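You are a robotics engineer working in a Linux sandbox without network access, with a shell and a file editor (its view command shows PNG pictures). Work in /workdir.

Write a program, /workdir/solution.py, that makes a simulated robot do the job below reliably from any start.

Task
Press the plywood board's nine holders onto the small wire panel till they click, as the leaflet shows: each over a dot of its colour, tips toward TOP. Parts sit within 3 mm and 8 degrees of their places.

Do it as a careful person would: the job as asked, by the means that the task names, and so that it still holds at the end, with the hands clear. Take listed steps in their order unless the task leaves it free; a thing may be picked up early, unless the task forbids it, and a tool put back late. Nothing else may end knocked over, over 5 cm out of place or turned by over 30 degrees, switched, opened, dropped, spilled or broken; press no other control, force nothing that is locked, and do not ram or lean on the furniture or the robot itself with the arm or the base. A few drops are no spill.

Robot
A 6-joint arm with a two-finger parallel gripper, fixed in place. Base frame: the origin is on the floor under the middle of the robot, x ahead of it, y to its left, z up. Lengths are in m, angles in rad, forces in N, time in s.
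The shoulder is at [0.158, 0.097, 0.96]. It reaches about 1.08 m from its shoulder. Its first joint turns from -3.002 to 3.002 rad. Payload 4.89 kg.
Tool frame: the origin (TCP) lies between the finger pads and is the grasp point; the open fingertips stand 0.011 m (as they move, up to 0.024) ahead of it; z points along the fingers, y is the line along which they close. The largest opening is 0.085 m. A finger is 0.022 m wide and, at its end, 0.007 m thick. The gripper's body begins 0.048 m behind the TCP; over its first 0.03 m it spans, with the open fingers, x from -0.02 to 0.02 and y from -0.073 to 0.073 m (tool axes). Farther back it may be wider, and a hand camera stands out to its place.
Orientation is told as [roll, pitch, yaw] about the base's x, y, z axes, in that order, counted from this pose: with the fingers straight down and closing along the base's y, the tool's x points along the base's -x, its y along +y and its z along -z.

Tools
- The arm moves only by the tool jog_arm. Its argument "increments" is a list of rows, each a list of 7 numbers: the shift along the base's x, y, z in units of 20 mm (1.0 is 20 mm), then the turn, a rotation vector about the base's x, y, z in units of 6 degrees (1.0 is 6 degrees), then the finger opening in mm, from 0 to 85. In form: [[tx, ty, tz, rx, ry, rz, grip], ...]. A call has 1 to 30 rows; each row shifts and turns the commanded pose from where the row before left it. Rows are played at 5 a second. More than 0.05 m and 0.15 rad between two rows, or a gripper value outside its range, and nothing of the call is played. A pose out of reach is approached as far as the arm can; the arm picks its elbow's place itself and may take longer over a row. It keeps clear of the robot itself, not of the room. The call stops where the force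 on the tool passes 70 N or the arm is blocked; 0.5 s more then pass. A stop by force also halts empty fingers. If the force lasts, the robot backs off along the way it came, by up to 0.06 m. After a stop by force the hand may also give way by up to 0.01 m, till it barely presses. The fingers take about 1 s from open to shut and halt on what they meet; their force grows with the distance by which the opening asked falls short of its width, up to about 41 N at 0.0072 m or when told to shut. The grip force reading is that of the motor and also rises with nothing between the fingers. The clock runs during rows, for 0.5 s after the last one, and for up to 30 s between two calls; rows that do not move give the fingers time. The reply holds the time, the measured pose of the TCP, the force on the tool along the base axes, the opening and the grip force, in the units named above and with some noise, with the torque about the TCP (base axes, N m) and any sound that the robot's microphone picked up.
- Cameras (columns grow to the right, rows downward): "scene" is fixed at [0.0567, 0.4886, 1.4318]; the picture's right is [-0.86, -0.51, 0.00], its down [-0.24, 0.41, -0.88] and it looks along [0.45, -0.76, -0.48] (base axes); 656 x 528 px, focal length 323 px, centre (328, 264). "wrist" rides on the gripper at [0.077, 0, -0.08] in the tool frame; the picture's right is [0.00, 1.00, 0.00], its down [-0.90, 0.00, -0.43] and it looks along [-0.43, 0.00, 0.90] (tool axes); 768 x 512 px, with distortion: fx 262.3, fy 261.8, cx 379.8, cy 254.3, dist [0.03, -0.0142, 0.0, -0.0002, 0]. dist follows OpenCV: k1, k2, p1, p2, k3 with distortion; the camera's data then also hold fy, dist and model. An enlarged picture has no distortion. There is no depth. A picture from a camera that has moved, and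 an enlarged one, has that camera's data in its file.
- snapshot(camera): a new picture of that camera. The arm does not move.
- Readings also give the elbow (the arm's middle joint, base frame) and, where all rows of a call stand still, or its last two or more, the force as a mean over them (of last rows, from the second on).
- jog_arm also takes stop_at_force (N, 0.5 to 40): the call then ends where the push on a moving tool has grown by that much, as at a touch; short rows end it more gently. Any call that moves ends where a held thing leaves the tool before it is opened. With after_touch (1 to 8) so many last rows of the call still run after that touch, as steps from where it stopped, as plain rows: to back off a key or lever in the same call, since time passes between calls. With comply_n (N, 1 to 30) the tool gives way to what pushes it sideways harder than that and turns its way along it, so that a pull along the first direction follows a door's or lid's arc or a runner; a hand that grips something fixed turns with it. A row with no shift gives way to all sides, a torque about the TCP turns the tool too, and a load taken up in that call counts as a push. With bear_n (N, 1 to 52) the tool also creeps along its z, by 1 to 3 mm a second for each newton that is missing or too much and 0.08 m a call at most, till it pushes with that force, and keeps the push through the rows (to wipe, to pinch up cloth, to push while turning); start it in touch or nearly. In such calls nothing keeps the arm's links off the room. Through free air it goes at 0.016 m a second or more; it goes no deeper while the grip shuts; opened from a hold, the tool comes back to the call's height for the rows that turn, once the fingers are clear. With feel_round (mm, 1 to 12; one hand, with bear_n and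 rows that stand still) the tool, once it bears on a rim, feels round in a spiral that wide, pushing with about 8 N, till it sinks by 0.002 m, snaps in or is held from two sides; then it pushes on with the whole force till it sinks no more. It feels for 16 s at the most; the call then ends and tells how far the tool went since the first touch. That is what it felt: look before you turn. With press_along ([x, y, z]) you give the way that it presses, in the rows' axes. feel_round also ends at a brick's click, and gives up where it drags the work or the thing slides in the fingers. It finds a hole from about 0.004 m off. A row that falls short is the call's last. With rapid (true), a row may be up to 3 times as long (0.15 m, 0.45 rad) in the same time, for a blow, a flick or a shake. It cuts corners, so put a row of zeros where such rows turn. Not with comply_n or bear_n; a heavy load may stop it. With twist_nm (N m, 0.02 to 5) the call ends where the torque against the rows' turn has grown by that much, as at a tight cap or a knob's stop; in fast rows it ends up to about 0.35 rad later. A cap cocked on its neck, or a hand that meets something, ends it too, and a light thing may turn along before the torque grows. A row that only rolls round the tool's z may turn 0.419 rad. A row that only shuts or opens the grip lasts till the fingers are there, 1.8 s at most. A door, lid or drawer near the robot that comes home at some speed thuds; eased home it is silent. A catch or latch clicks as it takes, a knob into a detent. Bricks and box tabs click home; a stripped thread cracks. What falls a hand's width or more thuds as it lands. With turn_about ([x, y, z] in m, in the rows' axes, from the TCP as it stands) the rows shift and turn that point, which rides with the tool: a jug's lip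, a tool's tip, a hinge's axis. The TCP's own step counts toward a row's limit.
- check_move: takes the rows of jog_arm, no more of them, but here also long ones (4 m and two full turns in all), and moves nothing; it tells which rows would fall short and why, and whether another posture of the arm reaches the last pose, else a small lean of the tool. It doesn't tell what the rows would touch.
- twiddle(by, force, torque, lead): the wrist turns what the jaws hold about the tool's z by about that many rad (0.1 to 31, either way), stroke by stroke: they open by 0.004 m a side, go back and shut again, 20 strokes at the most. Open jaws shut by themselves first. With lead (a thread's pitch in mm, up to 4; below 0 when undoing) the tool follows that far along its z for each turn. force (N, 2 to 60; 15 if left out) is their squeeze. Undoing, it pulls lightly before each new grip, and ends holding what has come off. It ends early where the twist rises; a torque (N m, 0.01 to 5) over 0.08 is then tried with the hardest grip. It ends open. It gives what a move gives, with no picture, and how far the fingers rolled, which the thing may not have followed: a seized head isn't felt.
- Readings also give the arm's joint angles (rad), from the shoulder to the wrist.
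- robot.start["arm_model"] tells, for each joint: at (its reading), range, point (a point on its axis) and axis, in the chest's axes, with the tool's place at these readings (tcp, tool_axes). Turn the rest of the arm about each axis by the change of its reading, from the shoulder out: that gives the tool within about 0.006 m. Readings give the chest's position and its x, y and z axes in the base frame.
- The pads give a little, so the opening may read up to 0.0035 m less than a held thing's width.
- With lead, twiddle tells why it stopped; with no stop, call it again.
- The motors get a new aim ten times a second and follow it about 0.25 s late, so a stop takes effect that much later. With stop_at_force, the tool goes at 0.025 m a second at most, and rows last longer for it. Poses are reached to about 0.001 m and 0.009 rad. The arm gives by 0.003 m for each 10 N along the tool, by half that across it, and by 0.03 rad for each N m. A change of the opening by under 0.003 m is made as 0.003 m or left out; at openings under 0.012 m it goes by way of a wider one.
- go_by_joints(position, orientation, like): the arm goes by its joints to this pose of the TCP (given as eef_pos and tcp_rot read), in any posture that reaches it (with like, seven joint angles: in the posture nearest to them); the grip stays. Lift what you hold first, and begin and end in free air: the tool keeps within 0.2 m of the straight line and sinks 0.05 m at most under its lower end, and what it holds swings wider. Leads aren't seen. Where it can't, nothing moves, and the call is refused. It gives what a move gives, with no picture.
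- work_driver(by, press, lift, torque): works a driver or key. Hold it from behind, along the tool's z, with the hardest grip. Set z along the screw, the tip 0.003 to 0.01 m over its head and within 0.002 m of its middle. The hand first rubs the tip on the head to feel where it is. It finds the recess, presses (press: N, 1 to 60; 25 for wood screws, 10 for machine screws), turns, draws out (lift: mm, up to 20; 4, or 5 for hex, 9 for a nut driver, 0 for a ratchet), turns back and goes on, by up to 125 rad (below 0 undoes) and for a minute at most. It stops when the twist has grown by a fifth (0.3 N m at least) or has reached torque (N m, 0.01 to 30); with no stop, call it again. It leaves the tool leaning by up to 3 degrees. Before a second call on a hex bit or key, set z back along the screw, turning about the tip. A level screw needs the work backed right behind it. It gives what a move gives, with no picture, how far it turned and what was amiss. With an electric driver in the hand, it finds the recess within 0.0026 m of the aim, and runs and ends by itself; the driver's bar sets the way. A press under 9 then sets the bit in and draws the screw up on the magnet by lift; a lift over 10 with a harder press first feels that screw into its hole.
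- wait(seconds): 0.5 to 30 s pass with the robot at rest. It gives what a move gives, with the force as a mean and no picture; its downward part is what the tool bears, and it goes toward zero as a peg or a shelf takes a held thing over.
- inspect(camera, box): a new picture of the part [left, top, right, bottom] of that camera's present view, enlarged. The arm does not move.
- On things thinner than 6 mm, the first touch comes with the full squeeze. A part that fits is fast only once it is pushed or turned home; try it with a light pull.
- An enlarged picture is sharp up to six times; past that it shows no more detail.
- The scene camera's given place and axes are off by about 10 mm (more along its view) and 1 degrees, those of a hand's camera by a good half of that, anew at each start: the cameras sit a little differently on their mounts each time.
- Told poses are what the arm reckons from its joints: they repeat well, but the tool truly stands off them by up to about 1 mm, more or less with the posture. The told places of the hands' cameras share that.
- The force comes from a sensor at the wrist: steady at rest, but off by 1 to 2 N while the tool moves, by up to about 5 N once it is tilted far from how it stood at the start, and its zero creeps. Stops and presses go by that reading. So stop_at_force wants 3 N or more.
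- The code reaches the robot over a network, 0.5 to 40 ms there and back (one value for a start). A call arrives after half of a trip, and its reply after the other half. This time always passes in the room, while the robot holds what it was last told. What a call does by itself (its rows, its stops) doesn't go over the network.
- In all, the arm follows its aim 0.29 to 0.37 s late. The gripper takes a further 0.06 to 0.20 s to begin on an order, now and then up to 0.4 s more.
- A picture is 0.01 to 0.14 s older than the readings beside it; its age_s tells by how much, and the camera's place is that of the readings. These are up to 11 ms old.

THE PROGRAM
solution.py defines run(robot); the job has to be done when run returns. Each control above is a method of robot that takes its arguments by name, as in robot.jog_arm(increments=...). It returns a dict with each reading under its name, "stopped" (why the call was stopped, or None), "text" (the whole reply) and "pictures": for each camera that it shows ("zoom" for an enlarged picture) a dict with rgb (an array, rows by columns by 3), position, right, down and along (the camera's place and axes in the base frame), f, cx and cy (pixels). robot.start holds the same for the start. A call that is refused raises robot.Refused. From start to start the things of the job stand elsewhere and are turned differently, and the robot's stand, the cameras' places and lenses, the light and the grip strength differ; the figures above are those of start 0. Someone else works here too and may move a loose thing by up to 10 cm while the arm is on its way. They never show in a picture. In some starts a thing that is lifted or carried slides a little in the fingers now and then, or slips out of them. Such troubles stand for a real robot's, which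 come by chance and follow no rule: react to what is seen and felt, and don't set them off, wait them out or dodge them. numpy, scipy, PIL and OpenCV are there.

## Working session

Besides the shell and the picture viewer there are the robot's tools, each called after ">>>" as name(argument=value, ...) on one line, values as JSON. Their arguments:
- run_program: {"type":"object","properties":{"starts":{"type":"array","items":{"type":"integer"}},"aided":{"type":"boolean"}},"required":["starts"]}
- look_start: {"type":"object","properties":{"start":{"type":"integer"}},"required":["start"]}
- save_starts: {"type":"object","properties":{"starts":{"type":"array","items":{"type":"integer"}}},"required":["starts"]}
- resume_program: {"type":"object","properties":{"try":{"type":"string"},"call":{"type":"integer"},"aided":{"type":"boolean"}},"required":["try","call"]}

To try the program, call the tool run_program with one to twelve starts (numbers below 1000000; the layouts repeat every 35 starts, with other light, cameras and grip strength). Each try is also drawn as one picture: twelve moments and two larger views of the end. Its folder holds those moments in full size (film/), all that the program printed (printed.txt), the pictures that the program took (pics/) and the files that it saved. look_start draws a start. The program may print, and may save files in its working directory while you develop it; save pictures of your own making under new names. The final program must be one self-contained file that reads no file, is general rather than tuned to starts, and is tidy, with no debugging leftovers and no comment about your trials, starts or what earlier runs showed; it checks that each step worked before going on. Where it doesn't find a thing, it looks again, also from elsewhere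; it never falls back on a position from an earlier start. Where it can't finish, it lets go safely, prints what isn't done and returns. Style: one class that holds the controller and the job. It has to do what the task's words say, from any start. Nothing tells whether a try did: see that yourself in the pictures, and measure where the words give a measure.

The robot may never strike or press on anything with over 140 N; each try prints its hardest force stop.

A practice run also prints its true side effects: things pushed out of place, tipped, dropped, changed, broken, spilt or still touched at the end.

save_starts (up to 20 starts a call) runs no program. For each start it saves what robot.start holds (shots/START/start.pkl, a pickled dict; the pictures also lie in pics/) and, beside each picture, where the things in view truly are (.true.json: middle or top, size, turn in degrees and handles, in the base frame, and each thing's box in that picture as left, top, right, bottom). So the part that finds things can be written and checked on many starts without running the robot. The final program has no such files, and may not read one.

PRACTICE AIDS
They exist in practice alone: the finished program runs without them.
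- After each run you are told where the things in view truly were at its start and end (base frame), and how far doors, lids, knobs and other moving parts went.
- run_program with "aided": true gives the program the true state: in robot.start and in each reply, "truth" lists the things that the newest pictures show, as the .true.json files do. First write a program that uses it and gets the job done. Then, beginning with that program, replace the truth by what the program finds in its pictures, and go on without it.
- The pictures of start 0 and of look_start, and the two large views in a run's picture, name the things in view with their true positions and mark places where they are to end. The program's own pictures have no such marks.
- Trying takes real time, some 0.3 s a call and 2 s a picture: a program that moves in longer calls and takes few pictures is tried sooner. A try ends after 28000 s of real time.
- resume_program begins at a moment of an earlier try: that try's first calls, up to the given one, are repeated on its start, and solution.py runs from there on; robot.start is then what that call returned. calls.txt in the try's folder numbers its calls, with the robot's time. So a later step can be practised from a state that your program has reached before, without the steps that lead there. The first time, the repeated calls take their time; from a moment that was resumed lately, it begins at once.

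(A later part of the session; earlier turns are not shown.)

```bash
cd /workdir; cat dev/src/30_hand.py dev/src/40_pictures.py
```

```text
# ---------------------------------------------------------------- the hand and the arm

PAD_HALF_WIDTH = 11 * MM
PAD_LENGTH = 37.5 * MM
WIDE_OPEN = 85 * MM
HAND_DOWN = np.diag([-1.0, 1.0, -1.0])


def tip_reach(opening):
    """How far the fingertips stand ahead of the TCP: they swing on links of 57.5 mm."""
    return np.sqrt((57.5 * MM) ** 2 - (opening / 2 - 5.5 * MM) ** 2) - 33 * MM


# A finger's boxes have y counted from its pad's face and z from its tip.
FINGER_BOXES = [box(-11, 11, 0, 7.5, -38, 0), box(-8, 8, 7, 14.5, -38, -10)]
LINK_BOXES = [box(-14, 14, 2, 34, -52, -36), box(-19.5, 19.5, 2, 14, -66, -38)]
BODY_BOXES = [box(-20, 20, -73, 73, -80, -48), box(-55, -30, -14, 14, -110, -62),
              box(58, 97, -18, 18, -108, -66), box(35, 60, -8, 8, -118, -90)]
FINGER_POINTS = np.vstack([skin(FINGER_BOXES[0], 2.8 * MM), skin(FINGER_BOXES[1], 4 * MM)])
TIP_POINTS = skin(box(-11, 11, 0, 7.5, 0, 0), 7.5 * MM)
LINK_POINTS = np.vstack([skin(b, 8 * MM) for b in LINK_BOXES])
BODY_POINTS = np.vstack(
    [skin(b, 14 * MM) for b in BODY_BOXES]
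    + [[0.04 * np.cos(a), 0.04 * np.sin(a), -z]
       for a, z in grid(np.arange(16) * np.pi / 8, np.arange(0.08, 0.2, 0.015))])


def on_both_fingers(points, opening):
    """Points of a finger, in the tool's frame, for both fingers at each opening."""
    opening = np.asarray(opening, float)
    right = points + np.stack([0 * opening, opening / 2, tip_reach(opening)], -1)[..., None, :]
    return np.concatenate([right, right * [1, -1, 1]], -2)


def arm_measures(start):
    """Link lengths and joint ranges of the six-joint arm, from the model that it tells."""
    model = start["arm_model"]
    point, across = np.array(model["point"]), np.array(model["axis"][1])

    def length(a, b):
        return np.linalg.norm(np.cross(point[b] - point[a], across))

    to_tcp = np.array(model["tcp"]) - point[5]
    return Record(shoulder=point[0] + start["chest position"], upper=length(1, 3), fore=length(3, 4),
                  side=dot(point[5] - point[0], across), wrist=abs(dot(to_tcp, model["axis"][5])),
                  hand=abs(dot(to_tcp, model["axis"][6])),
                  ranges=np.array(model["range"])[[0, 1, 3, 4, 5, 6]])


def posture(arm, pose, spare=0.1):
    """The elbow-up posture for each tool pose: is it in reach, its angles, points along the arm.

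    The angles are the arm's heading, the wrist's pitch and sideways swing, and the hand's roll.
    A pose counts as in reach if the joints have some range to spare.
    """
    x, z = pose[..., :3, 0], pose[..., :3, 2]
    centre = pose[..., :3, 3] - arm.hand * z - arm.shoulder
    spread = np.maximum(np.hypot(centre[..., 0], centre[..., 1]), arm.side)
    heading = np.arctan2(centre[..., 1], centre[..., 0]) - np.arcsin(arm.side / spread)
    ahead = np.stack([np.cos(heading), np.sin(heading), 0 * heading], -1)
    left = np.cross(UP, ahead)
    link = unit(np.cross(z, left))
    wrist = centre - arm.wrist * link
    out, high = dot(wrist, ahead), wrist[..., 2]
    bend = (out ** 2 + high ** 2 - arm.upper ** 2 - arm.fore ** 2) / (2 * arm.upper * arm.fore)
    bend = np.arccos(np.clip(bend, -1, 1))
    lift = np.arctan2(out, high) - np.arctan2(arm.fore * np.sin(bend), arm.upper + arm.fore * np.cos(bend))
    pitch = np.arctan2(-link[..., 2], dot(link, ahead))
    swing = np.arccos(np.clip(dot(z, left), -1, 1))
    roll = np.arctan2(-dot(x, np.cross(z, link)), -dot(x, link))
    joints = np.stack([heading, lift, bend, lift + bend - pitch, swing, roll], -1)
    reachable = (np.minimum(joints - arm.ranges[:, 0], arm.ranges[:, 1] - joints) > 0.03 + spare).all(-1)
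    reachable &= (bend > 0.16 + spare) & (np.sin(swing) > 0.33 + spare) & (spread > 0.29 + spare / 5)
    elbow = arm.upper * (ahead * np.sin(lift)[..., None] + UP * np.cos(lift)[..., None])
    fore_end = wrist - arm.side * left
    points = [centre + 0.04 * z, centre - 0.02 * z, wrist + 0.04 * link, wrist - 0.02 * link,
              wrist - 0.06 * left, fore_end - 0.02 * left]
    points += [fore_end + share * (elbow - fore_end) for share in np.arange(1, 9) / 8]
    return reachable, np.stack([heading, pitch, swing, roll], -1), np.stack(points, -2) + arm.shoulder


def glide(arm, start, goal, step, turn_step):
    """Poses on the straight way from start to goal, the hand turning as its joints allow."""
    first, last = posture(arm, np.stack([start, goal]))[1]
    way = goal[:3, 3] - start[:3, 3]
    for count in range(max(1, int(np.ceil(np.linalg.norm(way) / step))), 500):
        share = np.linspace(0, 1, count + 1)[:, None]
        heading, pitch, swing, roll = (first + share * (last - first)).T[..., None]
        ahead = np.concatenate([np.cos(heading), np.sin(heading), 0 * heading], -1)
        left = np.cross(UP, ahead)
        link = ahead * np.cos(pitch) - UP * np.sin(pitch)
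        z = np.cross(left, link) * np.sin(swing) + left * np.cos(swing)
        x = -link * np.cos(roll) - np.cross(z, link) * np.sin(roll)
        axes = np.stack([x, np.cross(z, x), z], -1)
        if (1 + 2 * np.cos(turn_step) <= (axes[1:] * axes[:-1]).sum((1, 2))).all():
            break
    return frame(start[:3, 3] + share * way, axes)[1:]


# ---------------------------------------------------------------- what is in the way

def height_field(points, area, cell):
    """The highest point in each cell of an area of the board's frame; at least the desk."""
    size = np.round((area[1] - area[0]) / cell).astype(int)
    heights = np.full(size, -BOARD_THICKNESS, np.float32)
    index = np.floor((points[:, :2] - area[0]) / cell).astype(int)
    inside = ((index >= 0) & (index < size)).all(1)
    np.maximum.at(heights, tuple(index[inside].T), points[inside, 2].astype(np.float32))
    return Record(heights=heights, origin=area[0], cell=cell)


def padded(field, radius, squash=1.0):
    """The heights at which the middle of a ball, flattened by a factor, rests on the field."""
    steps = np.arange(-int(radius / field.cell + 0.5), int(radius / field.cell + 0.5) + 1) * field.cell
    gap = np.maximum(np.hypot(*np.meshgrid(steps, steps)) - field.cell / 2, 0)
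    ball = np.sqrt(np.maximum(radius ** 2 - gap ** 2, 0))
    heights = ndimage.grey_dilation(field.heights, footprint=gap < radius, structure=squash * ball)
    return Record(heights=heights, origin=field.origin, cell=field.cell)


def headroom(field, points):
    """How far points of the board's frame stand above the field."""
    index = ((points[..., :2] - field.origin) / field.cell).astype(int)
    index = np.clip(index, 0, np.array(field.heights.shape) - 1)
    return points[..., 2] - field.heights[index[..., 0], index[..., 1]]


def relief(points):
    """Padded height fields for the fingers (three margins), their links, the hand and the arm."""
    near = height_field(points, NEAR_AREA, MM)
    whole = np.array([[-1.0, -0.5], [1.0, 0.7]])
    return Record(bare=near, fingers=[padded(near, r * MM, 0.6) for r in (0.9, 1.8, 3.2)],
                  links=padded(height_field(points, whole, 2.5 * MM), 5 * MM),
                  body=padded(height_field(points, whole, 5 * MM), 11 * MM),
                  arm=padded(height_field(points, whole, 12 * MM), 60 * MM))


BOARD_POINTS = np.vstack([grid(np.arange(a[0], b[0], 0.9 * MM), np.arange(a[1], b[1], 0.9 * MM), b[2:])
                          for a, b in WOOD + BORDER + WIRES])
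NEAR_AREA = np.array([[-0.5, -0.25], [0.5, 0.3]])
BARE_BOARD = height_field(BOARD_POINTS, NEAR_AREA, MM)

# ---------------------------------------------------------------- pictures

def project(view, points):
    """Pixels (column, row) and depths of points."""
    local = (points - view.pose[:3, 3]) @ view.pose[:3, :3]
    depth = np.maximum(local[..., 2:], 1e-3)
    return local[..., :2] / depth * view.focal + view.centre, depth[..., 0]


def rays(view, pixels):
    """Directions through pixels, scaled to a depth of one."""
    flat = (pixels - view.centre) / view.focal
    return np.concatenate([flat, np.ones_like(flat[..., :1])], -1) @ view.pose[:3, :3].T


def within(view, pixels, margin=0):
    return ((pixels >= margin) & (pixels <= np.array(view.rgb.shape[1::-1]) - 1 - margin)).all(-1)


def sample(image, pixels):
    """The image's values at pixels of any arrangement, interpolated."""
    flat = pixels.reshape(-1, 2).astype(np.float32)
    table = np.resize(flat, (len(flat) // 1024 + 1, 1024, 2))
    values = cv2.remap(image, table, None, cv2.INTER_LINEAR, borderMode=cv2.BORDER_REPLICATE)
    return values.reshape(-1, *image.shape[2:])[:len(flat)].reshape(pixels.shape[:-1] + image.shape[2:])


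def blurred(image, sigma):
    return cv2.GaussianBlur(image.astype(np.float32), (0, 0), sigma)


def find_panel(view):
    """The board's pose from the leaflet's pattern of coloured dots, or None."""
    red, green, blue = np.moveaxis(np.log(blurred(view.rgb, 0.7) + 15), -1, 0)
    masks = {"green": green - np.maximum(red, blue) > 0.13,
             "blue": (blue - red > 0.35) & (blue - green > 0.1),
             "orange": (red - green > 0.27) & (red - blue > 0.75)}
    brightness = blurred(green, 1.0)
    names = [step[0] for step in LEAFLET]
    over_dot = DOTS[:, None] + grid(*[np.array([-8, -4, 4, 8]) * MM] * 2, [0.0])
    beside_dot = DOTS[:, None] + grid([-PITCH / 2, PITCH / 2], [-PITCH / 2, PITCH / 2], [0.0])
    best, found = 4.5, None
    for colour in ("blue", "green"):
        first, second = DOTS[[name == colour for name in names]]
        spots = []
        for sigma in (1.5, 3.5):
            _, _, stats, middles = cv2.connectedComponentsWithStats(np.uint8(blurred(masks[colour], sigma) > 0.25))
            spots += list(middles[1:][np.argsort(-stats[1:, cv2.CC_STAT_AREA])[:15]])
        ways = [way / -way[2] for way in rays(view, np.reshape(spots, (-1, 2))) if way[2] < -0.2]
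        for a, b in ((a, b) for a in ways for b in ways):
            height = np.linalg.norm(second - first) / (np.linalg.norm(b - a) + 1e-9)
            if not 0.1 < height < 0.75:
                continue
            board = frame(view.pose[:3, 3] + height * a) @ spin(np.arctan2(*(b - a)[1::-1])) @ frame(-first)
            pixels = project(view, apply(board, over_dot))[0]
            sheet = np.median(sample(brightness, project(view, apply(board, beside_dot))[0]), axis=1)
            lighter = np.median(sample(brightness, pixels), axis=1) - sheet
            score = 0.0
            for k in np.flatnonzero(within(view, pixels).all(1)):
                columns, rows = np.round(pixels[k]).astype(int).T
                if names[k] in masks:
                    score += min(1.0, 2.5 * masks[names[k]][rows, columns].mean())
                else:
                    score += 0.5 * (lighter[k] > 0.02 if names[k] == "white" else lighter[k] < -0.1)
            if score > best:
                best, found = score, board
    return found


def dot_centres(view, board):
    """The dots that the view shows near where the board's pose puts them: places and pixels."""
    angles = np.arange(72) * np.pi / 36
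    spokes = np.stack([np.cos(angles), np.sin(angles), 0 * angles], -1)
    radii = np.arange(5, 19, 0.1) * MM
    shifts = grid(*[np.arange(-4, 4.1, 0.25) * MM] * 2, [0.0])
    image, places, pixels = blurred(view.rgb, 0.6), [], []
    for place in DOTS:
        along = project(view, apply(board, place + spokes[:, None] * radii[:, None]))[0]
        if not within(view, along).all():
            continue
        colours = sample(image, along)
        contrast = unit(np.median(colours[:, :40], axis=(0, 1)) - np.median(colours[:, -10:], axis=(0, 1)))
        drop = -ndimage.gaussian_filter1d(colours @ contrast, 2.0, axis=1, order=1)
        rim = spokes * radii[40 + drop[:, 40:].argmax(1), None]
        miss = np.linalg.norm(rim - shifts[:, None], axis=-1) - DOT_RADIUS
        guess = shifts[np.exp(-(miss / (0.5 * MM)) ** 2).sum(1).argmax()]
        circle = least_squares(lambda c: (np.linalg.norm(rim[:, :2] - c[:2], axis=1) - c[2]) / MM,
                               [guess[0], guess[1], DOT_RADIUS], loss="cauchy", f_scale=0.15, x_scale=MM)
        on_rim = abs(circle.fun) < 0.3
        if on_rim.mean() > 0.4 and np.linalg.norm(spokes[on_rim].mean(0)) < 0.4:
            places.append(place)
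            pixels.append(project(view, apply(board, place[None] + [*circle.x[:2], 0.0]))[0][0])
    return np.reshape(places, (-1, 3)), np.reshape(pixels, (-1, 2))


def calibrate(sightings, board):
    """The camera's offset on its mount and the level board's pose, from (view, places, pixels)."""
    def poses(x):
        return frame(x[:3], turn(x[3:6])), shifted(board, x[6:9]) @ spin(x[9])

    def misses(x):
        offset, moved = poses(x)
        rows = [x[:3] / (16 * MM), x[3:6] / (1.3 * DEG)]
        for view, places, pixels in sightings:
            trial = Record(pose=view.told @ offset, focal=view.focal, centre=view.centre)
            rows.append((project(trial, apply(moved, places))[0] - pixels).ravel())
        return np.concatenate(rows)

    fit = least_squares(misses, np.zeros(10), loss="soft_l1", f_scale=0.4, x_scale=MM)
    return *poses(fit.x), np.median(abs(fit.fun[6:]))
```

```bash
cd /workdir; cat dev/src/50_seeing.py
```

```text
# ---------------------------------------------------------------- finding the holders

def sections(boxes):
    """The corners of boxes, cut into lengths of at most 50 mm."""
    pieces = []
    for low, high in boxes:
        counts = np.ceil((high - low) / (50 * MM))
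        pieces += [corners(low + np.array([k, k + 1]) * (high - low) / counts) for k in grid(*map(np.arange, counts))]
    return np.array(pieces)


RIM_PIECES, BORDER_PIECES, WIRE_PIECES = sections(WOOD[1:]), sections(BORDER), sections(WIRES)
PLYWOOD_PIECES, SHEET_PIECES = sections(WOOD[:1]), sections([box(-149, 149, -76, 76, 0, 1)])
DOT_PIECES = DOTS[:, None] + DOT_RADIUS * turn(np.outer(np.arange(16) * np.pi / 8, UP))[:, 0]
FIXTURE_PLANES = np.array([face_planes(corners(b)) for b in WOOD + BORDER])


def paint(view, pose, pieces, grow=0):
    """The pixels that convex pieces cover, and those up to `grow` pixels away."""
    mask = np.zeros(view.rgb.shape[:2], np.uint8)
    for piece in pieces:
        pixels, depth = project(view, apply(pose, piece))
        if depth.min() > 5 * MM:
            cv2.fillConvexPoly(mask, cv2.convexHull(np.int32(pixels * 16)), 1, shift=4)
    return cv2.dilate(mask, np.ones((2 * round(grow) + 1,) * 2, np.uint8)) > 0


def tints(rgb):
    """For each pixel its lightness, its red over green and its green over blue, as logarithms."""
    red, green, blue = np.moveaxis(np.log(blurred(rgb, 0.8) + 12), -1, 0)
    return np.stack([(red + green + blue) / 3, red - green, green - blue], -1)


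def wood_tint(views, board):
    """The tint of the plywood beside the panel."""
    places = apply(board, grid(np.r_[-0.29:-0.16:0.008, 0.165:0.29:0.008], np.r_[-0.085:0.09:0.008], [0.0]))
    seen = [(view, project(view, places)[0]) for view in views]
    return np.median(np.vstack([sample(tints(view.rgb), pixels[within(view, pixels)]) for view, pixels in seen]), axis=0)


def sort_pixels(view, board, wood):
    """Give the view masks of the wood, of each holder's colour and of the things whose places are known."""
    light, red, yellow = np.moveaxis(tints(view.rgb) - wood, -1, 0)
    fingers = [on_both_fingers(corners(b), view.gap).reshape(2, 8, 3) for b in FINGER_BOXES + LINK_BOXES]
    view.hand = paint(view, view.tool, [*np.vstack(fingers), *sections(BODY_BOXES[:1])], view.focal / 130)
    woody = (abs(red) < 0.2) & (yellow > -0.13) & (yellow < 0.45) & ~view.hand
    light -= np.median(light[woody]) if woody.mean() > 0.03 else 0.0
    grey = (red < 0.03) & (red > -0.3) & (yellow < -0.15) & (red + yellow > -0.75)
    view.light = light
    view.colours = {"orange": (red + 0.12 * light > 0.18) & (yellow > 0.15), "green": (red < -0.35) & (yellow > 0.05),
                    "blue": (red < -0.35) & (yellow < -0.45), "white": grey & (light > -0.8)}
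    coloured = view.colours["orange"] | view.colours["green"] | view.colours["blue"]
    view.colours["black"] = (grey & (light < -0.55)) | ((light < -1.55) & ~coloured)
    view.wood = woody & (light > -1.15)
    view.tawny = red + 0.5 * yellow + 0.15 * light > 0.08
    view.scale = view.focal / (view.pose[2, 3] - board[2, 3]) * MM
    view.rim, view.plywood = paint(view, board, RIM_PIECES), paint(view, board, PLYWOOD_PIECES)
    view.border, view.sheet = paint(view, board, BORDER_PIECES, view.scale), paint(view, board, SHEET_PIECES)
    view.wires = paint(view, board, WIRE_PIECES, 0.6 * view.scale)
    view.dots = {colour: paint(view, board, DOT_PIECES[[step[0] == colour for step in LEAFLET]], view.scale)
                 for colour in NAMES}
    view.tone = blurred(np.sqrt(view.rgb + 8.0), 1.0)
    paleness = light - 3.5 * (red + yellow)
    bare = view.sheet & grey & ~view.wires & ~view.border & ~view.hand & ~np.any(list(view.dots.values()), axis=0)
    paleness -= np.median(paleness[bare]) if bare.mean() > 0.02 else 1.0
    view.pale, view.dull = paleness > 0.22, (paleness < 0.1) & (paleness > -0.35)


def evidence(view, colour, known, off_board=False):
    """For each pixel: 1 if it shows a loose holder of this colour, -1 if there is none, else 0."""
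    shown = view.colours[colour] & ~view.dots[colour]
    empty = view.wood & ~(view.plywood if off_board else view.rim) & ~view.rim
    if colour == "orange":
        empty &= ~view.tawny
    if colour in ("white", "black"):
        shown &= ~view.border
    if colour == "white":
        shown &= (view.pale | ~view.sheet) & ~view.wires
    empty |= view.sheet & view.colours["white"] & ~view.border & (view.dull & ~view.wires if colour == "white" else True)
    for other in ("orange", "green", "blue"):
        empty |= view.dots[other] & view.colours[other] & (other != colour)
    unclear = view.hand.copy()
    for holder in known:
        unclear |= paint(view, holder.pose, holder.shape.pieces, 0.3 * view.scale)
    mirrored = (view.light < -0.4) & view.wood & (colour == "black")
    return np.select([unclear, shown, empty & mirrored, empty], [0, 1, -0.2, -1]).astype(np.float32)


def likely_places(views, maps, board, area):
    """Places in an area of the board's frame where the views agree on a patch of a holder's size."""
    cell = 2.5 * MM
    xs, ys = (np.arange(low, high, cell) for low, high in area.T)
    points = apply(board, grid(xs, ys, np.arange(-3, 28, 6) * MM))
    votes = []
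    for view, marks in zip(views, maps):
        pixels = project(view, points)[0]
        votes.append(sample(marks, pixels) * within(view, pixels))
    yes, no = np.maximum(votes, 0).sum(0), np.maximum(np.negative(votes), 0).sum(0)
    solid = ((yes > 1.5) & (no < 0.25 * yes)).reshape(len(xs), len(ys), -1)
    depth = np.minimum(solid.sum(2), 3) / 3
    patch = ndimage.uniform_filter(depth, 6) - ndimage.uniform_filter(depth, 22)
    peaks = np.argwhere((patch == ndimage.maximum_filter(patch, 9)) & (patch > 0.15))
    places = []
    for i, j in sorted(peaks, key=lambda peak: -patch[tuple(peak)]):
        near = solid[max(i - 2, 0):i + 3, max(j - 2, 0):j + 3].sum((0, 1)) + 1e-3
        place = np.array([xs[i], ys[j], np.average(np.arange(-3, 28, 6) * MM, weights=near)])
        if all(np.linalg.norm(place - other) > 12 * MM for other in places):
            places.append(place)
    return apply(board, np.reshape(places, (-1, 3)))


def leverage(view, points, pixels, normals, centre):
    """How far points move along normals in the picture when a body shifts and turns about its centre."""
    outward = dot(normals, pixels - view.centre)[..., None] / view.focal
    pull = np.concatenate([normals, -outward], -1) @ view.pose[:3, :3].T
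    return np.concatenate([pull, np.cross(points - centre, pull)], -1)


def nudged(pose, centre, step):
    """The pose(s) shifted by step[:3] and turned by step[3:6] about the centre."""
    return frame(centre + step[..., :3], turn(step[..., 3:6])) @ frame(-centre) @ pose


def middle_of(shape, pose):
    return pose[:3, :3] @ shape.middle + pose[:3, 3]


def apart(shape, first, second):
    """How far a holder's corners lie from each other in two poses, at most."""
    return abs(apply(first, shape.corners) - apply(second, shape.corners)).max()


def trial_poses(shape, place):
    """Poses all round a place: lying on any side, propped up, upright and upside down."""
    lying = Rotation.from_euler("zyz", grid(np.arange(0, 360, 45), [70, 90, 110], np.arange(0, 360, 40)), True)
    standing = Rotation.from_euler("zyz", grid([0], [0, 180], np.arange(0, 360, 30)), True)
    axes = np.concatenate([lying.as_matrix(), standing.as_matrix()])
    return np.concatenate([frame(place - axes @ anchor, axes) for anchor in (shape.weight_centre, 8 * MM * UP)])


def squeeze_in(shape, poses, views, maps, keep):
    """Move the poses till the holder lies within its colour in all views; return those that fit best."""
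    fields = []
    for marks in maps:
        barred, unshown = (cv2.distanceTransform(np.uint8(mask), cv2.DIST_L2, 5) for mask in (marks < -0.5, marks <= 0))
        distance = blurred(0.7 * np.minimum(barred, 200) + 0.3 * np.minimum(unshown, 200), 1.0)
        fields.append(np.dstack([distance, *np.gradient(distance)[::-1]]))
    for round_ in range(15):
        points, centre = apply(poses, shape.probes), apply(poses, shape.middle[None])
        curvature, slope, cost = np.diag([1, 1, 1, 2e-4, 2e-4, 2e-4]) * 0.5, 0.0, 0.0
        for view, field in zip(views, fields):
            pixels, depth = project(view, points)
            values = sample(field, pixels) * within(view, pixels)[..., None]
            miss = values[..., 0] * depth / view.focal
            rows = leverage(view, points, pixels, values[..., 1:], centre)
            weighted = np.swapaxes(rows / (1 + (miss[..., None] / (4 * MM)) ** 2), 1, 2)
            curvature, slope = curvature + weighted @ rows, slope + weighted @ miss[..., None]
            cost += np.minimum(miss, 3 * MM).mean(1)
        poses = nudged(poses, centre[:, 0], -1.3 * np.linalg.solve(curvature, slope)[..., 0])
        poses = poses[np.argsort(cost)[:max(keep, int(len(poses) * (1 if round_ < 3 else 0.8)))]]
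    return poses


def distinct(shape, poses, count):
    """The first few poses that differ from each other."""
    poses, chosen = np.array(poses), []
    while len(poses) and len(chosen) < count:
        chosen.append(poses[0])
        twins = apply(poses[0] @ spin(np.array([0, np.pi * shape.symmetric])), shape.probes)
        poses = poses[abs(apply(poses, shape.probes)[:, None] - twins).max((2, 3)).min(1) > 4 * MM]
    return chosen


def edge_search(view, points, directions, reach, offset):
    """Look across predicted edges: their pixels and normals, the way to the best edge near, and strengths."""
    pixels, depth = project(view, points)
    along = unit(project(view, points + 0.1 * MM * directions)[0] - pixels)
    normals = along[:, ::-1] * [1, -1]
    pixel_size = depth.mean() / view.focal
    count = int(2 * reach / pixel_size) + 2
    steps = np.arange(-count, count + 1) / 2
    line = (pixels + offset / pixel_size)[:, None] + normals[:, None] * steps[:, None]
    profile = sum(sample(view.tone, line + k * along[:, None]) for k in (-1.5, 0, 1.5)) / 3
    strength = 2 * np.linalg.norm(np.gradient(profile, axis=1), axis=2)
    peak = (strength[:, 1:-1] >= strength[:, :-2]) & (strength[:, 1:-1] >= strength[:, 2:])
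    merit = strength[:, 1:-1] * peak * np.exp(-(steps[1:-1] * pixel_size / reach) ** 2)
    best = merit.argmax(1)
    return pixels, normals, steps[1:-1][best] * pixel_size, merit[np.arange(len(best)), best]


def visible_edges(shape, pose, view, board, others):
    """Points on the holder's edges that the view can show, and the edges' directions."""
    eye = view.pose[:3, 3]
    own_eye = apply(inverse(pose), eye[None])[0]
    seen = ~blocked(shape.planes, shape.edges, own_eye) & (abs(shape.directions @ unit(own_eye)) < 0.95)
    points, directions = apply(pose, shape.edges[seen]), shape.directions[seen] @ pose[:3, :3].T
    pixels = project(view, points)[0]
    seen = within(view, pixels, 4) & (sample(np.uint8(view.hand), pixels) == 0)
    for planes, place in [(FIXTURE_PLANES, shifted(board, -MM * UP))] + [(o.shape.planes, o.pose) for o in others]:
        seen &= ~blocked(planes, apply(inverse(place), points), apply(inverse(place), eye[None])[0])
    return points[seen], directions[seen]


def snap_to_edges(shape, pose, views, board, others, reaches, stiffness=np.zeros((6, 6))):
    """Refine a pose on the edges in the views; also return the share of its edges that they show.

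    The stiffness ties the pose to where it began.  Of several views each may be a little off.
    """
    size = 6 + 2 * len(views)
    prior = np.diag(np.r_[np.zeros(6), np.full(size - 6, 3.0 if len(views) > 1 else 1e6)])
    prior[:6, :6] = stiffness
    damping = np.diag(np.r_[0.05, 0.05, 0.05, 1e-5, 1e-5, 1e-5, np.zeros(size - 6)])
    moved, support = np.zeros(size), 0.0
    for reach in reaches:
        centre, rows, misses, strengths = middle_of(shape, pose), [], [], []
        for k, view in enumerate(views):
            points, directions = visible_edges(shape, pose, view, board, others)
            if len(points) > 10:
                own = slice(6 + 2 * k, 8 + 2 * k)
                pixels, normals, miss, strength = edge_search(view, points, directions, reach, moved[own])
                row = np.zeros((len(points), size))
                row[:, :6], row[:, own] = leverage(view, points, pixels, normals, centre), normals
                rows.append(row), misses.append(miss), strengths.append(np.minimum(strength / 0.5, 1))
        if not rows:
            return pose, 0.0
        rows, misses, strengths, step = np.vstack(rows), np.hstack(misses), np.hstack(strengths), np.zeros(size)
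        for _ in range(4):
            weighted = rows.T * strengths / (1 + ((misses - rows @ step) / (reach / 3)) ** 2)
            step = np.linalg.solve(weighted @ rows + prior + damping, weighted @ misses - prior @ moved)
        pose, moved = nudged(pose, centre, step), moved + step
        support = np.mean(strengths * np.exp(-((misses - rows @ step) / (0.6 * MM)) ** 2))
    return pose, support


def overlap(shape, pose, views, maps):
    """How well the holder's outline matches its colour's patches: 1 if perfectly."""
    gain = area = 0.0
    for view, marks in zip(views, maps):
        covered = paint(view, pose, shape.pieces)
        width = 2 * round(1.2 * view.scale) + 1
        around = (cv2.dilate(np.uint8(covered), np.ones((2 * width + 1,) * 2, np.uint8)) > 0) & ~ndimage.binary_fill_holes(covered)
        gain += (marks[covered].sum() - np.maximum(marks[around], 0).sum()) / view.scale ** 2
        area += (0.3 * covered.sum() + 0.7 * abs(marks[covered]).sum()) / view.scale ** 2
    return gain / (area + 1e-6)


def off_the_ground(shape, pose, board):
    """A penalty for a pose that floats above the board and the desk, or sinks into them."""
    gap = headroom(BARE_BOARD, apply(inverse(board) @ pose, shape.edges))
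    return float(np.clip((max(gap.min(), -np.percentile(gap, 4)) - 1.5 * MM) / (20 * MM), 0, 0.25))


def cropped(view, place, radius):
    """The part of a view around a place."""
    pixel, depth = project(view, place)
    low, high = (np.maximum(pixel + sign * radius * view.focal / depth, 0).astype(int) for sign in (-1, 1))
    window = np.s_[low[1]:high[1], low[0]:high[0]]

    def cut(value):
        if isinstance(value, dict):
            return {key: cut(item) for key, item in value.items()}
        return value[window] if np.shape(value)[:2] == view.rgb.shape[:2] else value

    return Record(**{**cut(vars(view)), "centre": view.centre - low})


def on_plywood(board, place):
    return bool((abs(apply(inverse(board), place[None])[0, :2] - [0.0, 0.004]) < [0.294, 0.094]).all())


def fit_holder(colour, place, views, board, known, thorough):
    """The holder of this colour that best explains the views around a place."""
    shape = holder_shape(colour)
    views = [cropped(view, place, shape.height + 12 * MM) for view in views if within(view, project(view, place)[0], 8)]
    others = [h for h in known if np.linalg.norm(h.pose[:3, 3] - place) < 0.11]
    maps = [evidence(view, colour, others, not on_plywood(board, place)) for view in views]
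    best = np.argsort([-(marks > 0).sum() / view.scale for view, marks in zip(views, maps)])[:4]
    views, maps = [views[k] for k in best], [maps[k] for k in best]
    if len(views) < 2:
        return None
    poses = distinct(shape, squeeze_in(shape, trial_poses(shape, place), views, maps, 250), 40)
    poses.sort(key=lambda pose: off_the_ground(shape, pose, board) - overlap(shape, pose, views, maps))
    turned = squeeze_in(shape, poses[0] @ spin(np.arange(1, 4) * np.pi / 2), views, maps, 3)

    def best_of(starts):
        fits = []
        for start in starts:
            pose, support = snap_to_edges(shape, start, views, board, others, np.array([2.5, 2.0, 1.5, 1.1, 0.9]) * MM)
            score = support + overlap(shape, pose, views, maps) - off_the_ground(shape, pose, board)
            fits.append(Record(colour=colour, shape=shape, pose=pose, support=support, score=score))
        return max(fits, key=lambda fit: fit.score + fit.support)

    fit = best_of(distinct(shape, [*poses[:7], *turned], 10))
    if not thorough or fit.score < 0.5:
        return fit
    if fit.support < 0.75:
        fit = best_of([fit.pose, *poses[7:]])
    steps = np.diag([3 * MM] * 3 + [15 * DEG] * 3)
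    before = 0.0
    while before + 0.015 < fit.support < 0.8:
        before = fit.support
        fit = best_of([fit.pose, *nudged(fit.pose, middle_of(shape, fit.pose), np.vstack([steps, -steps]))])
    return fit


def distance_to(holder, place):
    return np.linalg.norm(apply(holder.pose, holder.shape.edges) - place, axis=1).min()


def find_holders(views, board, area, known, thorough=False):
    """The holders that the views show in an area of the board's frame, and doubtful ones."""
    found, doubtful = [], []
    for colour in ("green", "orange", "blue", "white", "black"):
        maps = [evidence(view, colour, known + found) for view in views]
        for place in likely_places(views, maps, board, area)[:10]:
            if all(distance_to(holder, place) > 7 * MM for holder in found if holder.colour == colour):
                fit = fit_holder(colour, place, views, board, known + found, thorough)
                if fit:
                    (found if fit.score > 1.2 or (fit.support > 0.75 and fit.score > 0.9) else doubtful).append(fit)
    return found, doubtful


# ---------------------------------------------------------------- measuring in a single view

def tied(direction):
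    """A stiffness that keeps a pose from moving along a direction which one view can't judge."""
    stiffness = np.diag([0.05, 0.05, 0.05, 4e-4, 4e-4, 4e-4])
    stiffness[:3, :3] += 8 * np.outer(direction, direction)
    return stiffness


def sight(view, board, holder, pose, others, slides=None, direction=None):
    """Where a view shows a holder that is expected at a pose, or moved from there by one of some slides."""
    shape, centre = holder.shape, middle_of(holder.shape, pose)
    ray = unit(centre - view.pose[:3, 3])
    if slides is None:
        across = unit(np.cross(ray, view.pose[:3, :2].T))
        slides = np.pad(grid([-MM, 0, MM], [-MM, 0, MM]) @ across, ((0, 0), (0, 3)))
    stiffness = tied(ray if direction is None else direction)
    fits = [snap_to_edges(shape, start, [view], board, others, np.array([1.2, 0.9, 0.7]) * MM, stiffness)
            for start in nudged(pose, centre, slides)]
    marks = evidence(view, holder.colour, others, True)
    fits = [Record(pose=pose, support=support, score=support + 0.5 * overlap(shape, pose, [view], [marks]))
            for pose, support in sorted(fits, key=lambda fit: -fit[1])[:8]]
    return max(fits, key=lambda fit: fit.score)


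def sight_in_hand(view, board, holder):
    """Where a view shows the held holder, which may have slid and turned between the pads."""
    expected = view.tool @ holder.in_hand
    x, y, z = view.tool[:3, :3].T
    best = sight(view, board, holder, expected, [])
    for angles, doubt in (([0], 0.06), (np.arange(-28, 29, 4) * DEG, 0.12)):
        if best.support < 0.88 - doubt:
            shift, angle = grid(np.arange(-6, 16, 1.5) * MM, angles).T
            slid = sight(view, board, holder, expected, [], np.hstack([np.outer(shift, z), np.outer(angle, y)]), x)
            best = slid if slid.score > best.score + doubt else best
    return best


def sight_wires(view, board, holders, crossing):
    """The board's pose as the wires around a crossing show it, and how clearly they show."""
    along_x = grid(np.arange(-140, 141, 2.5) * MM, np.arange(-1, 2) * PITCH, [11.5 * MM])
    along_y = grid(np.arange(-3, 4) * PITCH, np.arange(-68, 69, 2.5) * MM, [8.5 * MM])
    middles, directions = np.vstack([along_x, along_y]), np.repeat(np.eye(3)[:2], [len(along_x), len(along_y)], 0)
    aside = 1.5 * MM * unit(np.cross(directions, apply(inverse(board), view.pose[None, :3, 3]) - middles))
    wires = Record(edges=np.vstack([middles + aside, middles - aside]), directions=np.vstack([directions] * 2),
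                   planes=FIXTURE_PLANES, middle=crossing + 10 * MM * UP)
    stiffness = np.diag([0.05, 0.05, 0.5, 10.0, 10.0, 1e-3])
    return max((snap_to_edges(wires, shifted(board, shift), [view], board, holders, np.array([1.2, 0.8, 0.6]) * MM, stiffness)
                for shift in grid(*[np.arange(-2, 3, 2) * MM] * 2, [0.0])), key=lambda fit: fit[1])


# ---------------------------------------------------------------- the other things on the desk

def beside_board(points, margin):
    """Which points of the board's frame lie behind the board or beyond its ends."""
    return ((abs(points[:, 0]) > 0.3 + margin) | (points[:, 1] > 0.104 + margin)) & (points[:, 1] > -0.1)


def tall_things(views, board):
    """Points on tall things, in the board's frame, from three views taken side by side."""
    eye = views[0].pose[:3, 3]
    right = unit(views[2].pose[:3, 3] - eye)
    down = unit(np.cross(views[0].pose[:3, 2], right))
    level = Record(pose=frame(eye, np.stack([right, down, np.cross(right, down)], -1)),
                   focal=views[0].focal, centre=views[0].centre)
    ways = rays(level, np.dstack(np.indices(views[0].rgb.shape[:2])[::-1]))
    images = [sample(view.rgb, project(view, view.pose[:3, 3] + ways)[0]) for view in views]
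    matcher = cv2.StereoSGBM_create(0, 96, 5, P1=600, P2=4800, disp12MaxDiff=1, uniquenessRatio=15,
                                    speckleWindowSize=400, speckleRange=1, mode=cv2.STEREO_SGBM_MODE_HH)
    rough, fine = (level.focal * np.linalg.norm(views[k].pose[:3, 3] - eye)
                   / np.maximum(matcher.compute(images[0], images[k]) / 16, 1) for k in (1, 2))
    agreed = ndimage.binary_opening((abs(rough - fine) < 0.05 * fine) & (fine < 1.0), iterations=2)
    points = apply(inverse(board), eye + ways[agreed] * fine[agreed, None])
    return points[(points[:, 2] > 35 * MM) & beside_board(points, 25 * MM)]


def low_things(views, board, holders):
    """Points, in the board's frame, on top of the space around it through which no view shows wood."""
    free = []
    for view in views:
        mask = view.wood | view.plywood | view.rim
        for holder in holders:
            mask |= paint(view, holder.pose, holder.shape.pieces, 3 * view.scale)
        free.append(np.float32(mask & ~view.hand))
    columns = grid(np.arange(-0.45, 0.45, MM), np.arange(-0.1, 0.25, MM), [-7 * MM])
    columns, tops = columns[beside_board(columns, 4 * MM)], []
    for level in range(8):
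        seen = clear = 0
        for view, mask in zip(views, free):
            pixels = project(view, apply(board, columns))[0]
            shown = within(view, pixels) & (sample(np.uint8(view.hand), pixels) == 0)
            seen, clear = seen + shown, clear + shown * sample(mask, pixels)
        columns, solid = columns + 4 * MM * UP, (seen >= 2) & (clear < 0.5)
        tops.append(columns[solid])
        columns = columns[solid | (level < 3)]  # the lowest levels may overhang, as a scale's plate does
    return np.vstack(tops)
```

```bash
cd /workdir; cat dev/src/60_grips.py dev/src/70_control.py
```

```text
# ---------------------------------------------------------------- ways to hold a holder

def thickness_map(shape, axis):
    """Cells of the holder's outline seen along an axis, and where its material begins and ends there."""
    points = np.vstack([shape.surface, skin(box(-7.75, 7.75, -7.75, 7.75, 0.25, 10), 0.5 * MM),
                        skin(box(-8.75, 8.75, -8.75, 8.75, 2.25, 10), 0.5 * MM)])
    keys, index = np.unique(np.floor(points / MM) * (np.arange(3) != axis), axis=0, return_inverse=True)
    low, high = np.full(len(keys), np.inf), np.full(len(keys), -np.inf)
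    np.minimum.at(low, index.ravel(), points[:, axis] - 0.25 * MM)
    np.maximum.at(high, index.ravel(), points[:, axis] + 0.25 * MM)
    return (keys + 0.5) * MM * (np.arange(3) != axis), low, high


@cache
def grip_table(colour):
    """Every grip on two opposite faces: the tool's pose in the holder's frame, the width, a mark up to 1."""
    shape, poses, widths, marks = holder_shape(colour), [], [], []
    for axis, closing in enumerate(np.eye(3)):
        cells, low, high = thickness_map(shape, axis)
        for angle in np.arange(0, 360, 5) * DEG:
            z = turn(closing * angle) @ np.roll(closing, 1)
            x = np.cross(closing, z)
            tips = grid(np.arange(-30, 31) * 2.5 * MM, (cells @ z).min() + np.r_[3:22, 22:60:1.5] * MM)
            tips = tips[(tips[:, 0] > (cells @ x).min() - 8 * MM) & (tips[:, 0] < (cells @ x).max() + 8 * MM)
                        & (tips[:, 1] < (cells @ z).max() + 2 * MM)]
            aside, ahead = cells @ x - tips[:, :1], cells @ z - tips[:, 1:]
            swept = (abs(aside) < PAD_HALF_WIDTH + 1.2 * MM) & (ahead < 1.2 * MM)
            swept |= (abs(aside) < 21 * MM) & (ahead < -34 * MM)
            begin, end = np.where(swept, low, 1).min(1, keepdims=True), np.where(swept, high, -1).max(1, keepdims=True)
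            touch = ((abs(aside) < PAD_HALF_WIDTH - 0.5 * MM) & (ahead < -0.7 * MM) & (ahead > -30 * MM)
                     & (low < begin + 0.3 * MM) & (high > end - 0.3 * MM)).astype(float)
            area = np.maximum(touch.sum(1), 1)
            flat = np.stack([cells @ x, cells @ z], -1)
            mean = touch @ flat / area[:, None]
            moments = (touch @ (flat[:, :, None] * flat[:, None]).reshape(-1, 4) / area[:, None]).reshape(-1, 2, 2)
            narrow = np.sqrt(abs(np.linalg.eigvalsh(moments - mean[:, :, None] * mean[:, None])[:, 0]))
            mark = np.sqrt(np.minimum(area / 150, 1)) * np.minimum(narrow / (2.4 * MM), 1)
            mark *= 1 - abs(mean[:, 0] - tips[:, 0]) / (25 * MM)
            width, good = (end - begin)[:, 0], mark > 0.15
            place = (tips[good, :1] * x + (tips[good, 1] - tip_reach(width[good]))[:, None] * z
                     + (begin + end)[good] / 2 * closing)
            for sign in (1, -1):
                poses.append(frame(place, np.stack([sign * x, sign * closing, z], -1)))
                widths.append(width[good]), marks.append(mark[good])
    return Record(poses=np.concatenate(poses), widths=np.concatenate(widths), marks=np.concatenate(marks))


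def hand_height(poses, opening):
    """How far the hand stays above the plane z = 0 at each pose, less the room that its parts want."""
    upward = poses[:, 2, :3] * [1, 0, 1] - abs(poses[:, 2, :3]) * [0, 1, 0]
    fingers = upward[:, 1] * opening / 2 + upward[:, 2] * tip_reach(opening)
    heights = [(upward @ np.vstack([corners(b) for b in boxes]).T).min(1) + offset - room * MM
               for boxes, offset, room in ((FINGER_BOXES, fingers, 2), (LINK_BOXES, fingers, 5), (BODY_BOXES, 0, 11))]
    return poses[:, 2, 3] + np.min(heights, axis=0)


def lean(poses):
    """The angle between the tool's axis and straight down."""
    return np.arccos(np.clip(-poses[..., 2, 2], -1, 1))


def backed_off(poses, distance):
    return poses @ frame(-distance * UP)


def free_spots(terrain):
    """Places on the plywood beside the panel, in the board's frame, and how much room each has."""
    room = ndimage.distance_transform_edt(terrain.bare.heights < 5 * MM) * terrain.bare.cell
    spots = grid(np.r_[-0.27:-0.175:0.01, 0.18:0.275:0.01], np.r_[-0.066:0.075:0.01], [0.0])
    index = ((spots[:, :2] - terrain.bare.origin) / terrain.bare.cell).astype(int)
    return spots, room[index[:, 0], index[:, 1]]

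# ---------------------------------------------------------------- the controller and the job

class Setback(Exception):
    """A step did not go as planned."""


class PanelFitter:
    """Moves the arm, keeps track of the things on the desk, and fits the holders."""

    def __init__(self, robot):
        self.robot = robot
        self.arm = arm_measures(robot.start)
        self.clicked = False
        self.zero = np.zeros(3)
        self.note(robot.start)
        self.opening = WIDE_OPEN
        self.lens = robot.start["pictures"]["wrist"]
        self.mount = inverse(self.pose) @ self.camera_pose(self.lens)
        self.mount_error = np.eye(4)
        self.board = None
        self.relief = None
        self.clutter = np.zeros((0, 3))
        self.wood = None
        self.loose = []
        self.seated = {}
        self.held = None
        self.unsure = []
        self.looked = []
        self.swings = cycle(np.array([0, 25, -25, 12, -35, 35, -12]) * DEG)
        self.poor_spots = []
        self.poor_grips = []

    # ------------------------------------------------------------ moving

    def note(self, reply):
        """Keep the readings of a reply."""
        self.reply = reply
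        self.pose = frame(reply["eef_pos"], Rotation.from_euler("xyz", reply["tcp_rot"]).as_matrix() @ HAND_DOWN)
        self.gap = reply["finger_gap"]
        self.clicked |= any(sound in reply.get("heard", "") for sound in ("snap", "click"))

    def play(self, poses, opening=None, **options):
        """Send the tool through these poses, one row each; return why it stopped, if it did."""
        self.opening = self.opening if opening is None else float(np.clip(opening, 0, WIDE_OPEN))
        rows = []
        for before, after in zip([self.pose, *poses], poses):
            shift, twist = difference(before, after)
            rows.append([*map(float, shift / (20 * MM)), *map(float, twist / (6 * DEG)), self.opening / MM])
        for first in range(0, len(rows), 30):
            self.note(self.robot.jog_arm(increments=rows[first:first + 30], **options))
            if self.held and (self.gap < 2.5 * MM or "left the tool" in (self.reply["stopped"] or "")):
                self.lose_holder()
            if self.reply["stopped"]:
                return self.reply["stopped"]
        return None

    def lose_holder(self):
        """Note where the held holder fell, and rise from there."""
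        holder, self.held = self.held, None
        below = middle_of(holder.shape, self.pose @ holder.in_hand)
        self.unsure.append(np.r_[below[:2], self.board[2, 3] + 10 * MM])
        self.slide(HOVER * UP)
        raise Setback(f"the {NAMES[holder.colour]} slipped out of the fingers")

    def slide(self, offset, step=10 * MM, opening=None, **options):
        """Shift the tool along a straight line."""
        count = max(1, int(np.ceil(np.linalg.norm(offset) / step)))
        return self.play(shifted(self.pose, np.outer(np.arange(1, count + 1) / count, offset)), opening, **options)

    def settle(self, goal):
        """Take out what is left of the error after a move in free air."""
        for _ in range(2):
            shift, twist = difference(self.pose, goal)
            if np.linalg.norm(shift) > 0.15 * MM or np.linalg.norm(twist) > 0.15 * DEG:
                self.play([*glide(self.arm, self.pose, goal, 5 * MM, 0.05), goal, goal])

    def feel_to(self, position, force=4.0):
        """Go straight toward a position until something is touched; return how far short the tool ended."""
        self.slide(position - self.pose[:3, 3], step=3 * MM, stop_at_force=force)
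        return np.linalg.norm(position - self.pose[:3, 3])

    def set_fingers(self, opening):
        self.play([self.pose] * 3, opening)

    def clearance(self, poses, opening, terrain=None, spare=0.1):
        """For each pose: 0 if it is out of reach or hits something, else 1 to 3 by the fingers' room."""
        terrain = terrain or self.relief
        reachable, _, arm_points = posture(self.arm, poses, spare)
        grade = np.where(reachable, 3, 0)
        if terrain is None:
            return grade
        to_board = inverse(self.board)
        local, opening = to_board @ poses, np.broadcast_to(opening, len(poses))
        checks = [(terrain.arm, lambda k: apply(to_board, arm_points[k])),
                  (terrain.links, lambda k: apply(local[k], on_both_fingers(LINK_POINTS, opening[k]))),
                  (terrain.body, lambda k: apply(local[k], BODY_POINTS))]
        for field, points in checks:
            left = np.flatnonzero(grade)
            grade[left[headroom(field, points(left)).min(1) < 0]] = 0
        left = np.flatnonzero(grade)
        fingers = apply(local[left], on_both_fingers(FINGER_POINTS, opening[left]))
        grade[left] = sum(headroom(field, fingers).min(1) > 0 for field in terrain.fingers)
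        return grade

    def route(self, goal):
        """Rows of a free way to the goal, going higher or nearer the robot if need be; or None."""
        step, turn_step = (25 * MM, 0.11) if self.held else (42 * MM, 0.135)
        inward = -unit((self.pose[:3, 3] + goal[:3, 3] - 2 * self.arm.shoulder) * [1, 1, 0])
        level = max(self.pose[2, 3], goal[2, 3])
        ways = [[goal]]
        for back, rise in ((0, 0), (0, 0.015), (0, 0.03), (0, 0.045), (0, 0.07), (0.06, 0.05), (0.06, 0.12), (0.15, 0.1), (0.2, 0.25)):
            ways.append([shifted(end, inward * back + UP * (level + rise - end[2, 3]))
                         for end in (self.pose, goal)] + [goal])
        for stops in ways:
            legs = list(zip([self.pose, *stops], stops))
            dense = np.concatenate([glide(self.arm, a, b, 8 * MM, 0.06) for a, b in legs])
            away = np.minimum(*(np.linalg.norm(dense[:, :3, 3] - end[:3, 3], axis=1) for end in (self.pose, goal)))
            lowered = shifted(dense, -UP * np.minimum(away / 2, 12 * MM)[:, None])
            free = self.clearance(lowered, max(self.opening, self.gap), spare=-0.03) > 0
            if self.held and self.relief:
                carried = apply(inverse(self.board) @ lowered @ self.held.in_hand, self.held.shape.corners)
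                free &= headroom(self.relief.links, carried).min(1) > 0
            free |= (abs(dense - self.pose)[:, :2].max((1, 2)) < 3 * MM) & (dense[:, 2, 3] > self.pose[2, 3] - MM)
            if free.all() and posture(self.arm, dense, 0.0)[0].all():
                rows = [row for a, b in legs for row in (*glide(self.arm, a, b, step, turn_step), b)]
                return rows[:-1]
        return None

    def travel(self, goal):
        """Go to a pose in free air."""
        rows = self.route(goal)
        if rows is None:
            raise Setback("no free way")
        stopped = self.play(rows)
        shift, twist = difference(self.pose, goal)
        if stopped or np.linalg.norm(shift) > 4 * MM or np.linalg.norm(twist) > 2 * DEG:
            raise Setback(f"the arm fell short: {stopped}")

    # ------------------------------------------------------------ looking

    @staticmethod
    def camera_pose(picture):
        axes = np.array([picture["right"], picture["down"], picture["along"]]).T
        return frame(picture["position"], Rotation.from_matrix(axes).as_matrix())

    def picture(self, target=None, zoom=1.0):
        """A view from the hand camera, enlarged around the target."""
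        size = np.array(self.lens["rgb"].shape[1::-1])
        middle = size / 2
        if target is not None:
            camera = Record(pose=self.pose @ self.mount @ self.mount_error, focal=self.lens["f"],
                            centre=np.array([self.lens["cx"], self.lens["cy"]]))
            middle = np.clip(project(camera, target)[0], size / zoom / 2, size - size / zoom / 2)
        area = [int(round(v)) for v in (*(middle - size / zoom / 2), *(middle + size / zoom / 2))]
        shot = self.robot.inspect(camera="wrist", box=area)["pictures"]["zoom"]
        told = self.camera_pose(shot)
        return Record(rgb=np.asarray(shot["rgb"])[..., :3], told=told, pose=told @ self.mount_error,
                      focal=shot["f"], centre=np.array([shot["cx"], shot["cy"]]) - 0.5,
                      tool=self.pose, gap=self.gap)

    def go_to_view(self, target, offset, raised=10 * DEG, rolls=np.arange(-180, 180, 15) * DEG):
        """Bring the camera to target + offset, or as near to that as it can go.

        The target appears `raised` above the picture's middle, where no finger hides it.
        """
        inward = -unit((target - self.arm.shoulder) * [1, 1, 0])
        distance, poses, costs = np.linalg.norm(offset), [], []
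        for back, more in grid(np.arange(0, 0.9, 0.1), [0.0, 0.15, 0.3]):
            away = unit(offset / distance + back * inward + more * UP)
            right = unit(np.cross(self.board[:3, 0] * -1.0, away))
            right = np.cross(away, right)
            axes = np.stack([right, np.cross(-away, right), -away], -1)
            cameras = frame(target + away * distance * (1 + more), axes) @ spin(rolls)
            poses.append(cameras @ frame(axes=turn([-raised, 0, 0])) @ inverse(self.mount @ self.mount_error))
            costs.append(np.full(len(rolls), 8 * back + 10 * more))
        poses, costs = np.concatenate(poses), np.concatenate(costs)
        costs += 0.5 * np.linalg.norm(posture(self.arm, poses)[1] - posture(self.arm, self.pose)[1], axis=1)
        costs[self.clearance(shifted(poses, -15 * MM * UP), self.opening) * posture(self.arm, poses)[0] == 0] = np.inf
        for k in np.argsort(costs)[:8]:
            if np.isfinite(costs[k]) and self.route(poses[k]) is not None:
                return self.travel(poses[k])
        raise Setback("no place to look from")

    def on_board(self, x, y, z=0.0):
        return apply(self.board, np.array([[x, y, z]]))[0]

    def look_from(self, target, offset, zoom, **options):
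        """A view of the target from an offset along the board's axes."""
        self.go_to_view(target, self.board[:3, :3] @ offset, **options)
        return self.picture(target, zoom)

    # ------------------------------------------------------------ getting to know the desk

    def find_board(self):
        """Pan the raised hand until its camera sees the panel."""
        outward = self.pose[:3, 3] - self.arm.shoulder
        heading = np.arctan2(outward[1], outward[0])
        self.travel(shifted(self.pose, UP * max(0.0, 0.33 - outward[2])))
        for radius, pan in ((r, p) for r in (0.5, 0.62) for p in (0, -35, 35, -70, 70, -105, 105)):
            try:
                self.travel(frame(self.arm.shoulder) @ spin(heading + pan * DEG)
                            @ frame([radius, 0.0, 0.35], turn([0, -10 * DEG, 0]) @ HAND_DOWN))
            except Setback:
                continue
            self.board = find_panel(self.picture())
            if self.board is not None:
                return
        raise Setback("the wire panel is nowhere to be seen")

    def calibrate_camera(self):
        """Look at the dots from several sides to learn the camera's true mount and the board's pose."""
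        sightings = []
        for offset, roll in (((0, -0.06, 0.24), 0), ((-0.14, -0.06, 0.21), -60), ((0, -0.16, 0.2), 0),
                             ((0.12, -0.08, 0.22), 60), ((0.1, -0.04, 0.23), 0), ((-0.1, -0.1, 0.22), 0)):
            try:
                view = self.look_from(self.on_board(0, 0), offset, 2, rolls=(roll + np.arange(-30, 31, 15)) * DEG)
            except Setback:
                continue
            board = find_panel(view)
            if board is not None:
                sightings.append((view, *dot_centres(view, board)))
        if sum(len(places) >= 5 for _, places, _ in sightings) < 3:
            raise Setback("the panel's dots can't be made out")
        self.mount_error, self.board, _ = calibrate(sightings, self.board)
        for view, _, _ in sightings:
            view.pose = view.told @ self.mount_error
        sightings = [(view, *dot_centres(view, self.board)) for view, _, _ in sightings]
        self.mount_error, self.board, _ = calibrate(sightings, self.board)
        self.wood = wood_tint([view for view, _, _ in sightings], self.board)

    def side_by_side(self, x):
        """Three views of the desk from high up, for depth."""
        views = [self.look_from(self.on_board(x, 0.12), [0, -0.3, 0.42], 1, rolls=np.array([0, -10, 10]) * DEG)]
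        for _ in range(2):
            self.slide(self.pose[:3, 1] * 35 * MM, step=35 * MM)
            views.append(self.picture())
        return views

    def learn_desk(self):
        """Find the board, calibrate the camera, and map what stands around the board."""
        self.find_board()
        triples = [self.side_by_side(x) for x in (0.28, -0.2)]
        self.relief = relief(np.vstack([BOARD_POINTS, *(tall_things(views, self.board) for views in triples)]))
        self.calibrate_camera()
        for view in sum(triples, []):
            view.pose = view.told @ self.mount_error
        self.clutter = np.vstack([tall_things(views, self.board) for views in triples])
        self.relief = self.terrain()
        views = self.survey()
        self.clutter = np.vstack([self.clutter, low_things(views, self.board, self.loose)])
        self.relief = self.terrain()

    # ------------------------------------------------------------ keeping track of the holders

    def neighbours(self, *without):
        """All known holders but these."""
        return [other for other in [*self.loose, *self.seated.values()] if all(other is not h for h in without)]

    def terrain(self, *without):
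        """The relief of the board, the things around it and the holders."""
        to_board = inverse(self.board)
        holders = [apply(to_board @ other.pose, other.shape.surface) for other in self.neighbours(*without)]
        return relief(np.vstack([BOARD_POINTS, self.clutter, *holders]))

    def sorted_view(self, target, zoom):
        view = self.picture(target, zoom)
        sort_pixels(view, self.board, self.wood)
        return view

    def views_from(self, stations, zoom, **options):
        """Views from those of the (target, offset) stations that the camera can get to."""
        views = []
        for target, offset in stations:
            try:
                self.go_to_view(target, self.board[:3, :3] @ offset, **options)
                views.append(self.sorted_view(target, zoom))
            except Setback:
                continue
        return views

    def missing(self, colour):
        return sum(step[0] == colour for step in LEAFLET) - sum(h.colour == colour for h in self.neighbours())

    def take_stock(self, found):
        """Add holders to the loose ones, but no more of a colour than the leaflet has."""
        for holder in sorted(found, key=lambda h: -h.score):
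            if self.missing(holder.colour) > 0:
                self.loose.append(holder)
        self.relief = self.terrain()

    def survey(self):
        """Look over the whole board for the loose holders; look closer at doubtful ones if some are missing."""
        stations = [(x, 0.09) for x in (-0.3, -0.1, 0.1, 0.28)] + [(x, -0.14) for x in (0.33, 0.1, -0.1, -0.33)]
        views = self.views_from([(self.on_board(0.85 * x, 0.02), [0.15 * x, y - 0.02, 0.26]) for x, y in stations],
                                1.5, raised=20 * DEG, rolls=np.r_[-10:11:10, 170:191:10] * DEG)
        found, doubtful = find_holders(views, self.board, SEARCH_AREA, list(self.seated.values()))
        self.loose = []
        self.take_stock(found)
        places = [middle_of(h.shape, h.pose) for h in doubtful]
        outside = np.maximum(abs(apply(inverse(self.board), np.reshape(places, (-1, 3)))[:, :2]) - [0.32, 0.13], 0)
        for k in np.argsort([10 * gap.max() - h.score for gap, h in zip(outside, doubtful)])[:12]:
            if self.missing(doubtful[k].colour) > 0 and outside[k].max() < 0.08:
                self.look_closely(places[k])
        return views

    def look_closely(self, place):
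        """Renew what is known of the loose holders around a place."""
        self.looked.append(place)
        offsets = np.array([(0.1, -0.07, 0.15), (-0.11, -0.04, 0.15), (0, 0.03, 0.19)]) @ turn(next(self.swings) * UP)
        views = self.views_from([(place, offset) for offset in offsets], 2.6, raised=14 * DEG)
        centre = apply(inverse(self.board), place[None])[0, :2]

        def near(holder):
            return np.linalg.norm(middle_of(holder.shape, holder.pose) - place) < 50 * MM

        self.loose = [holder for holder in self.loose if not near(holder)]
        found = find_holders(views, self.board, centre + [[-0.075], [0.075]], self.neighbours(), thorough=True)[0]
        for holder in list(self.loose):
            if any(distance_to(holder, middle_of(new.shape, new.pose)) < 6 * MM and new.colour == holder.colour
                   for new in found):
                self.loose = [other for other in self.loose if other is not holder]
        self.take_stock(found)
```

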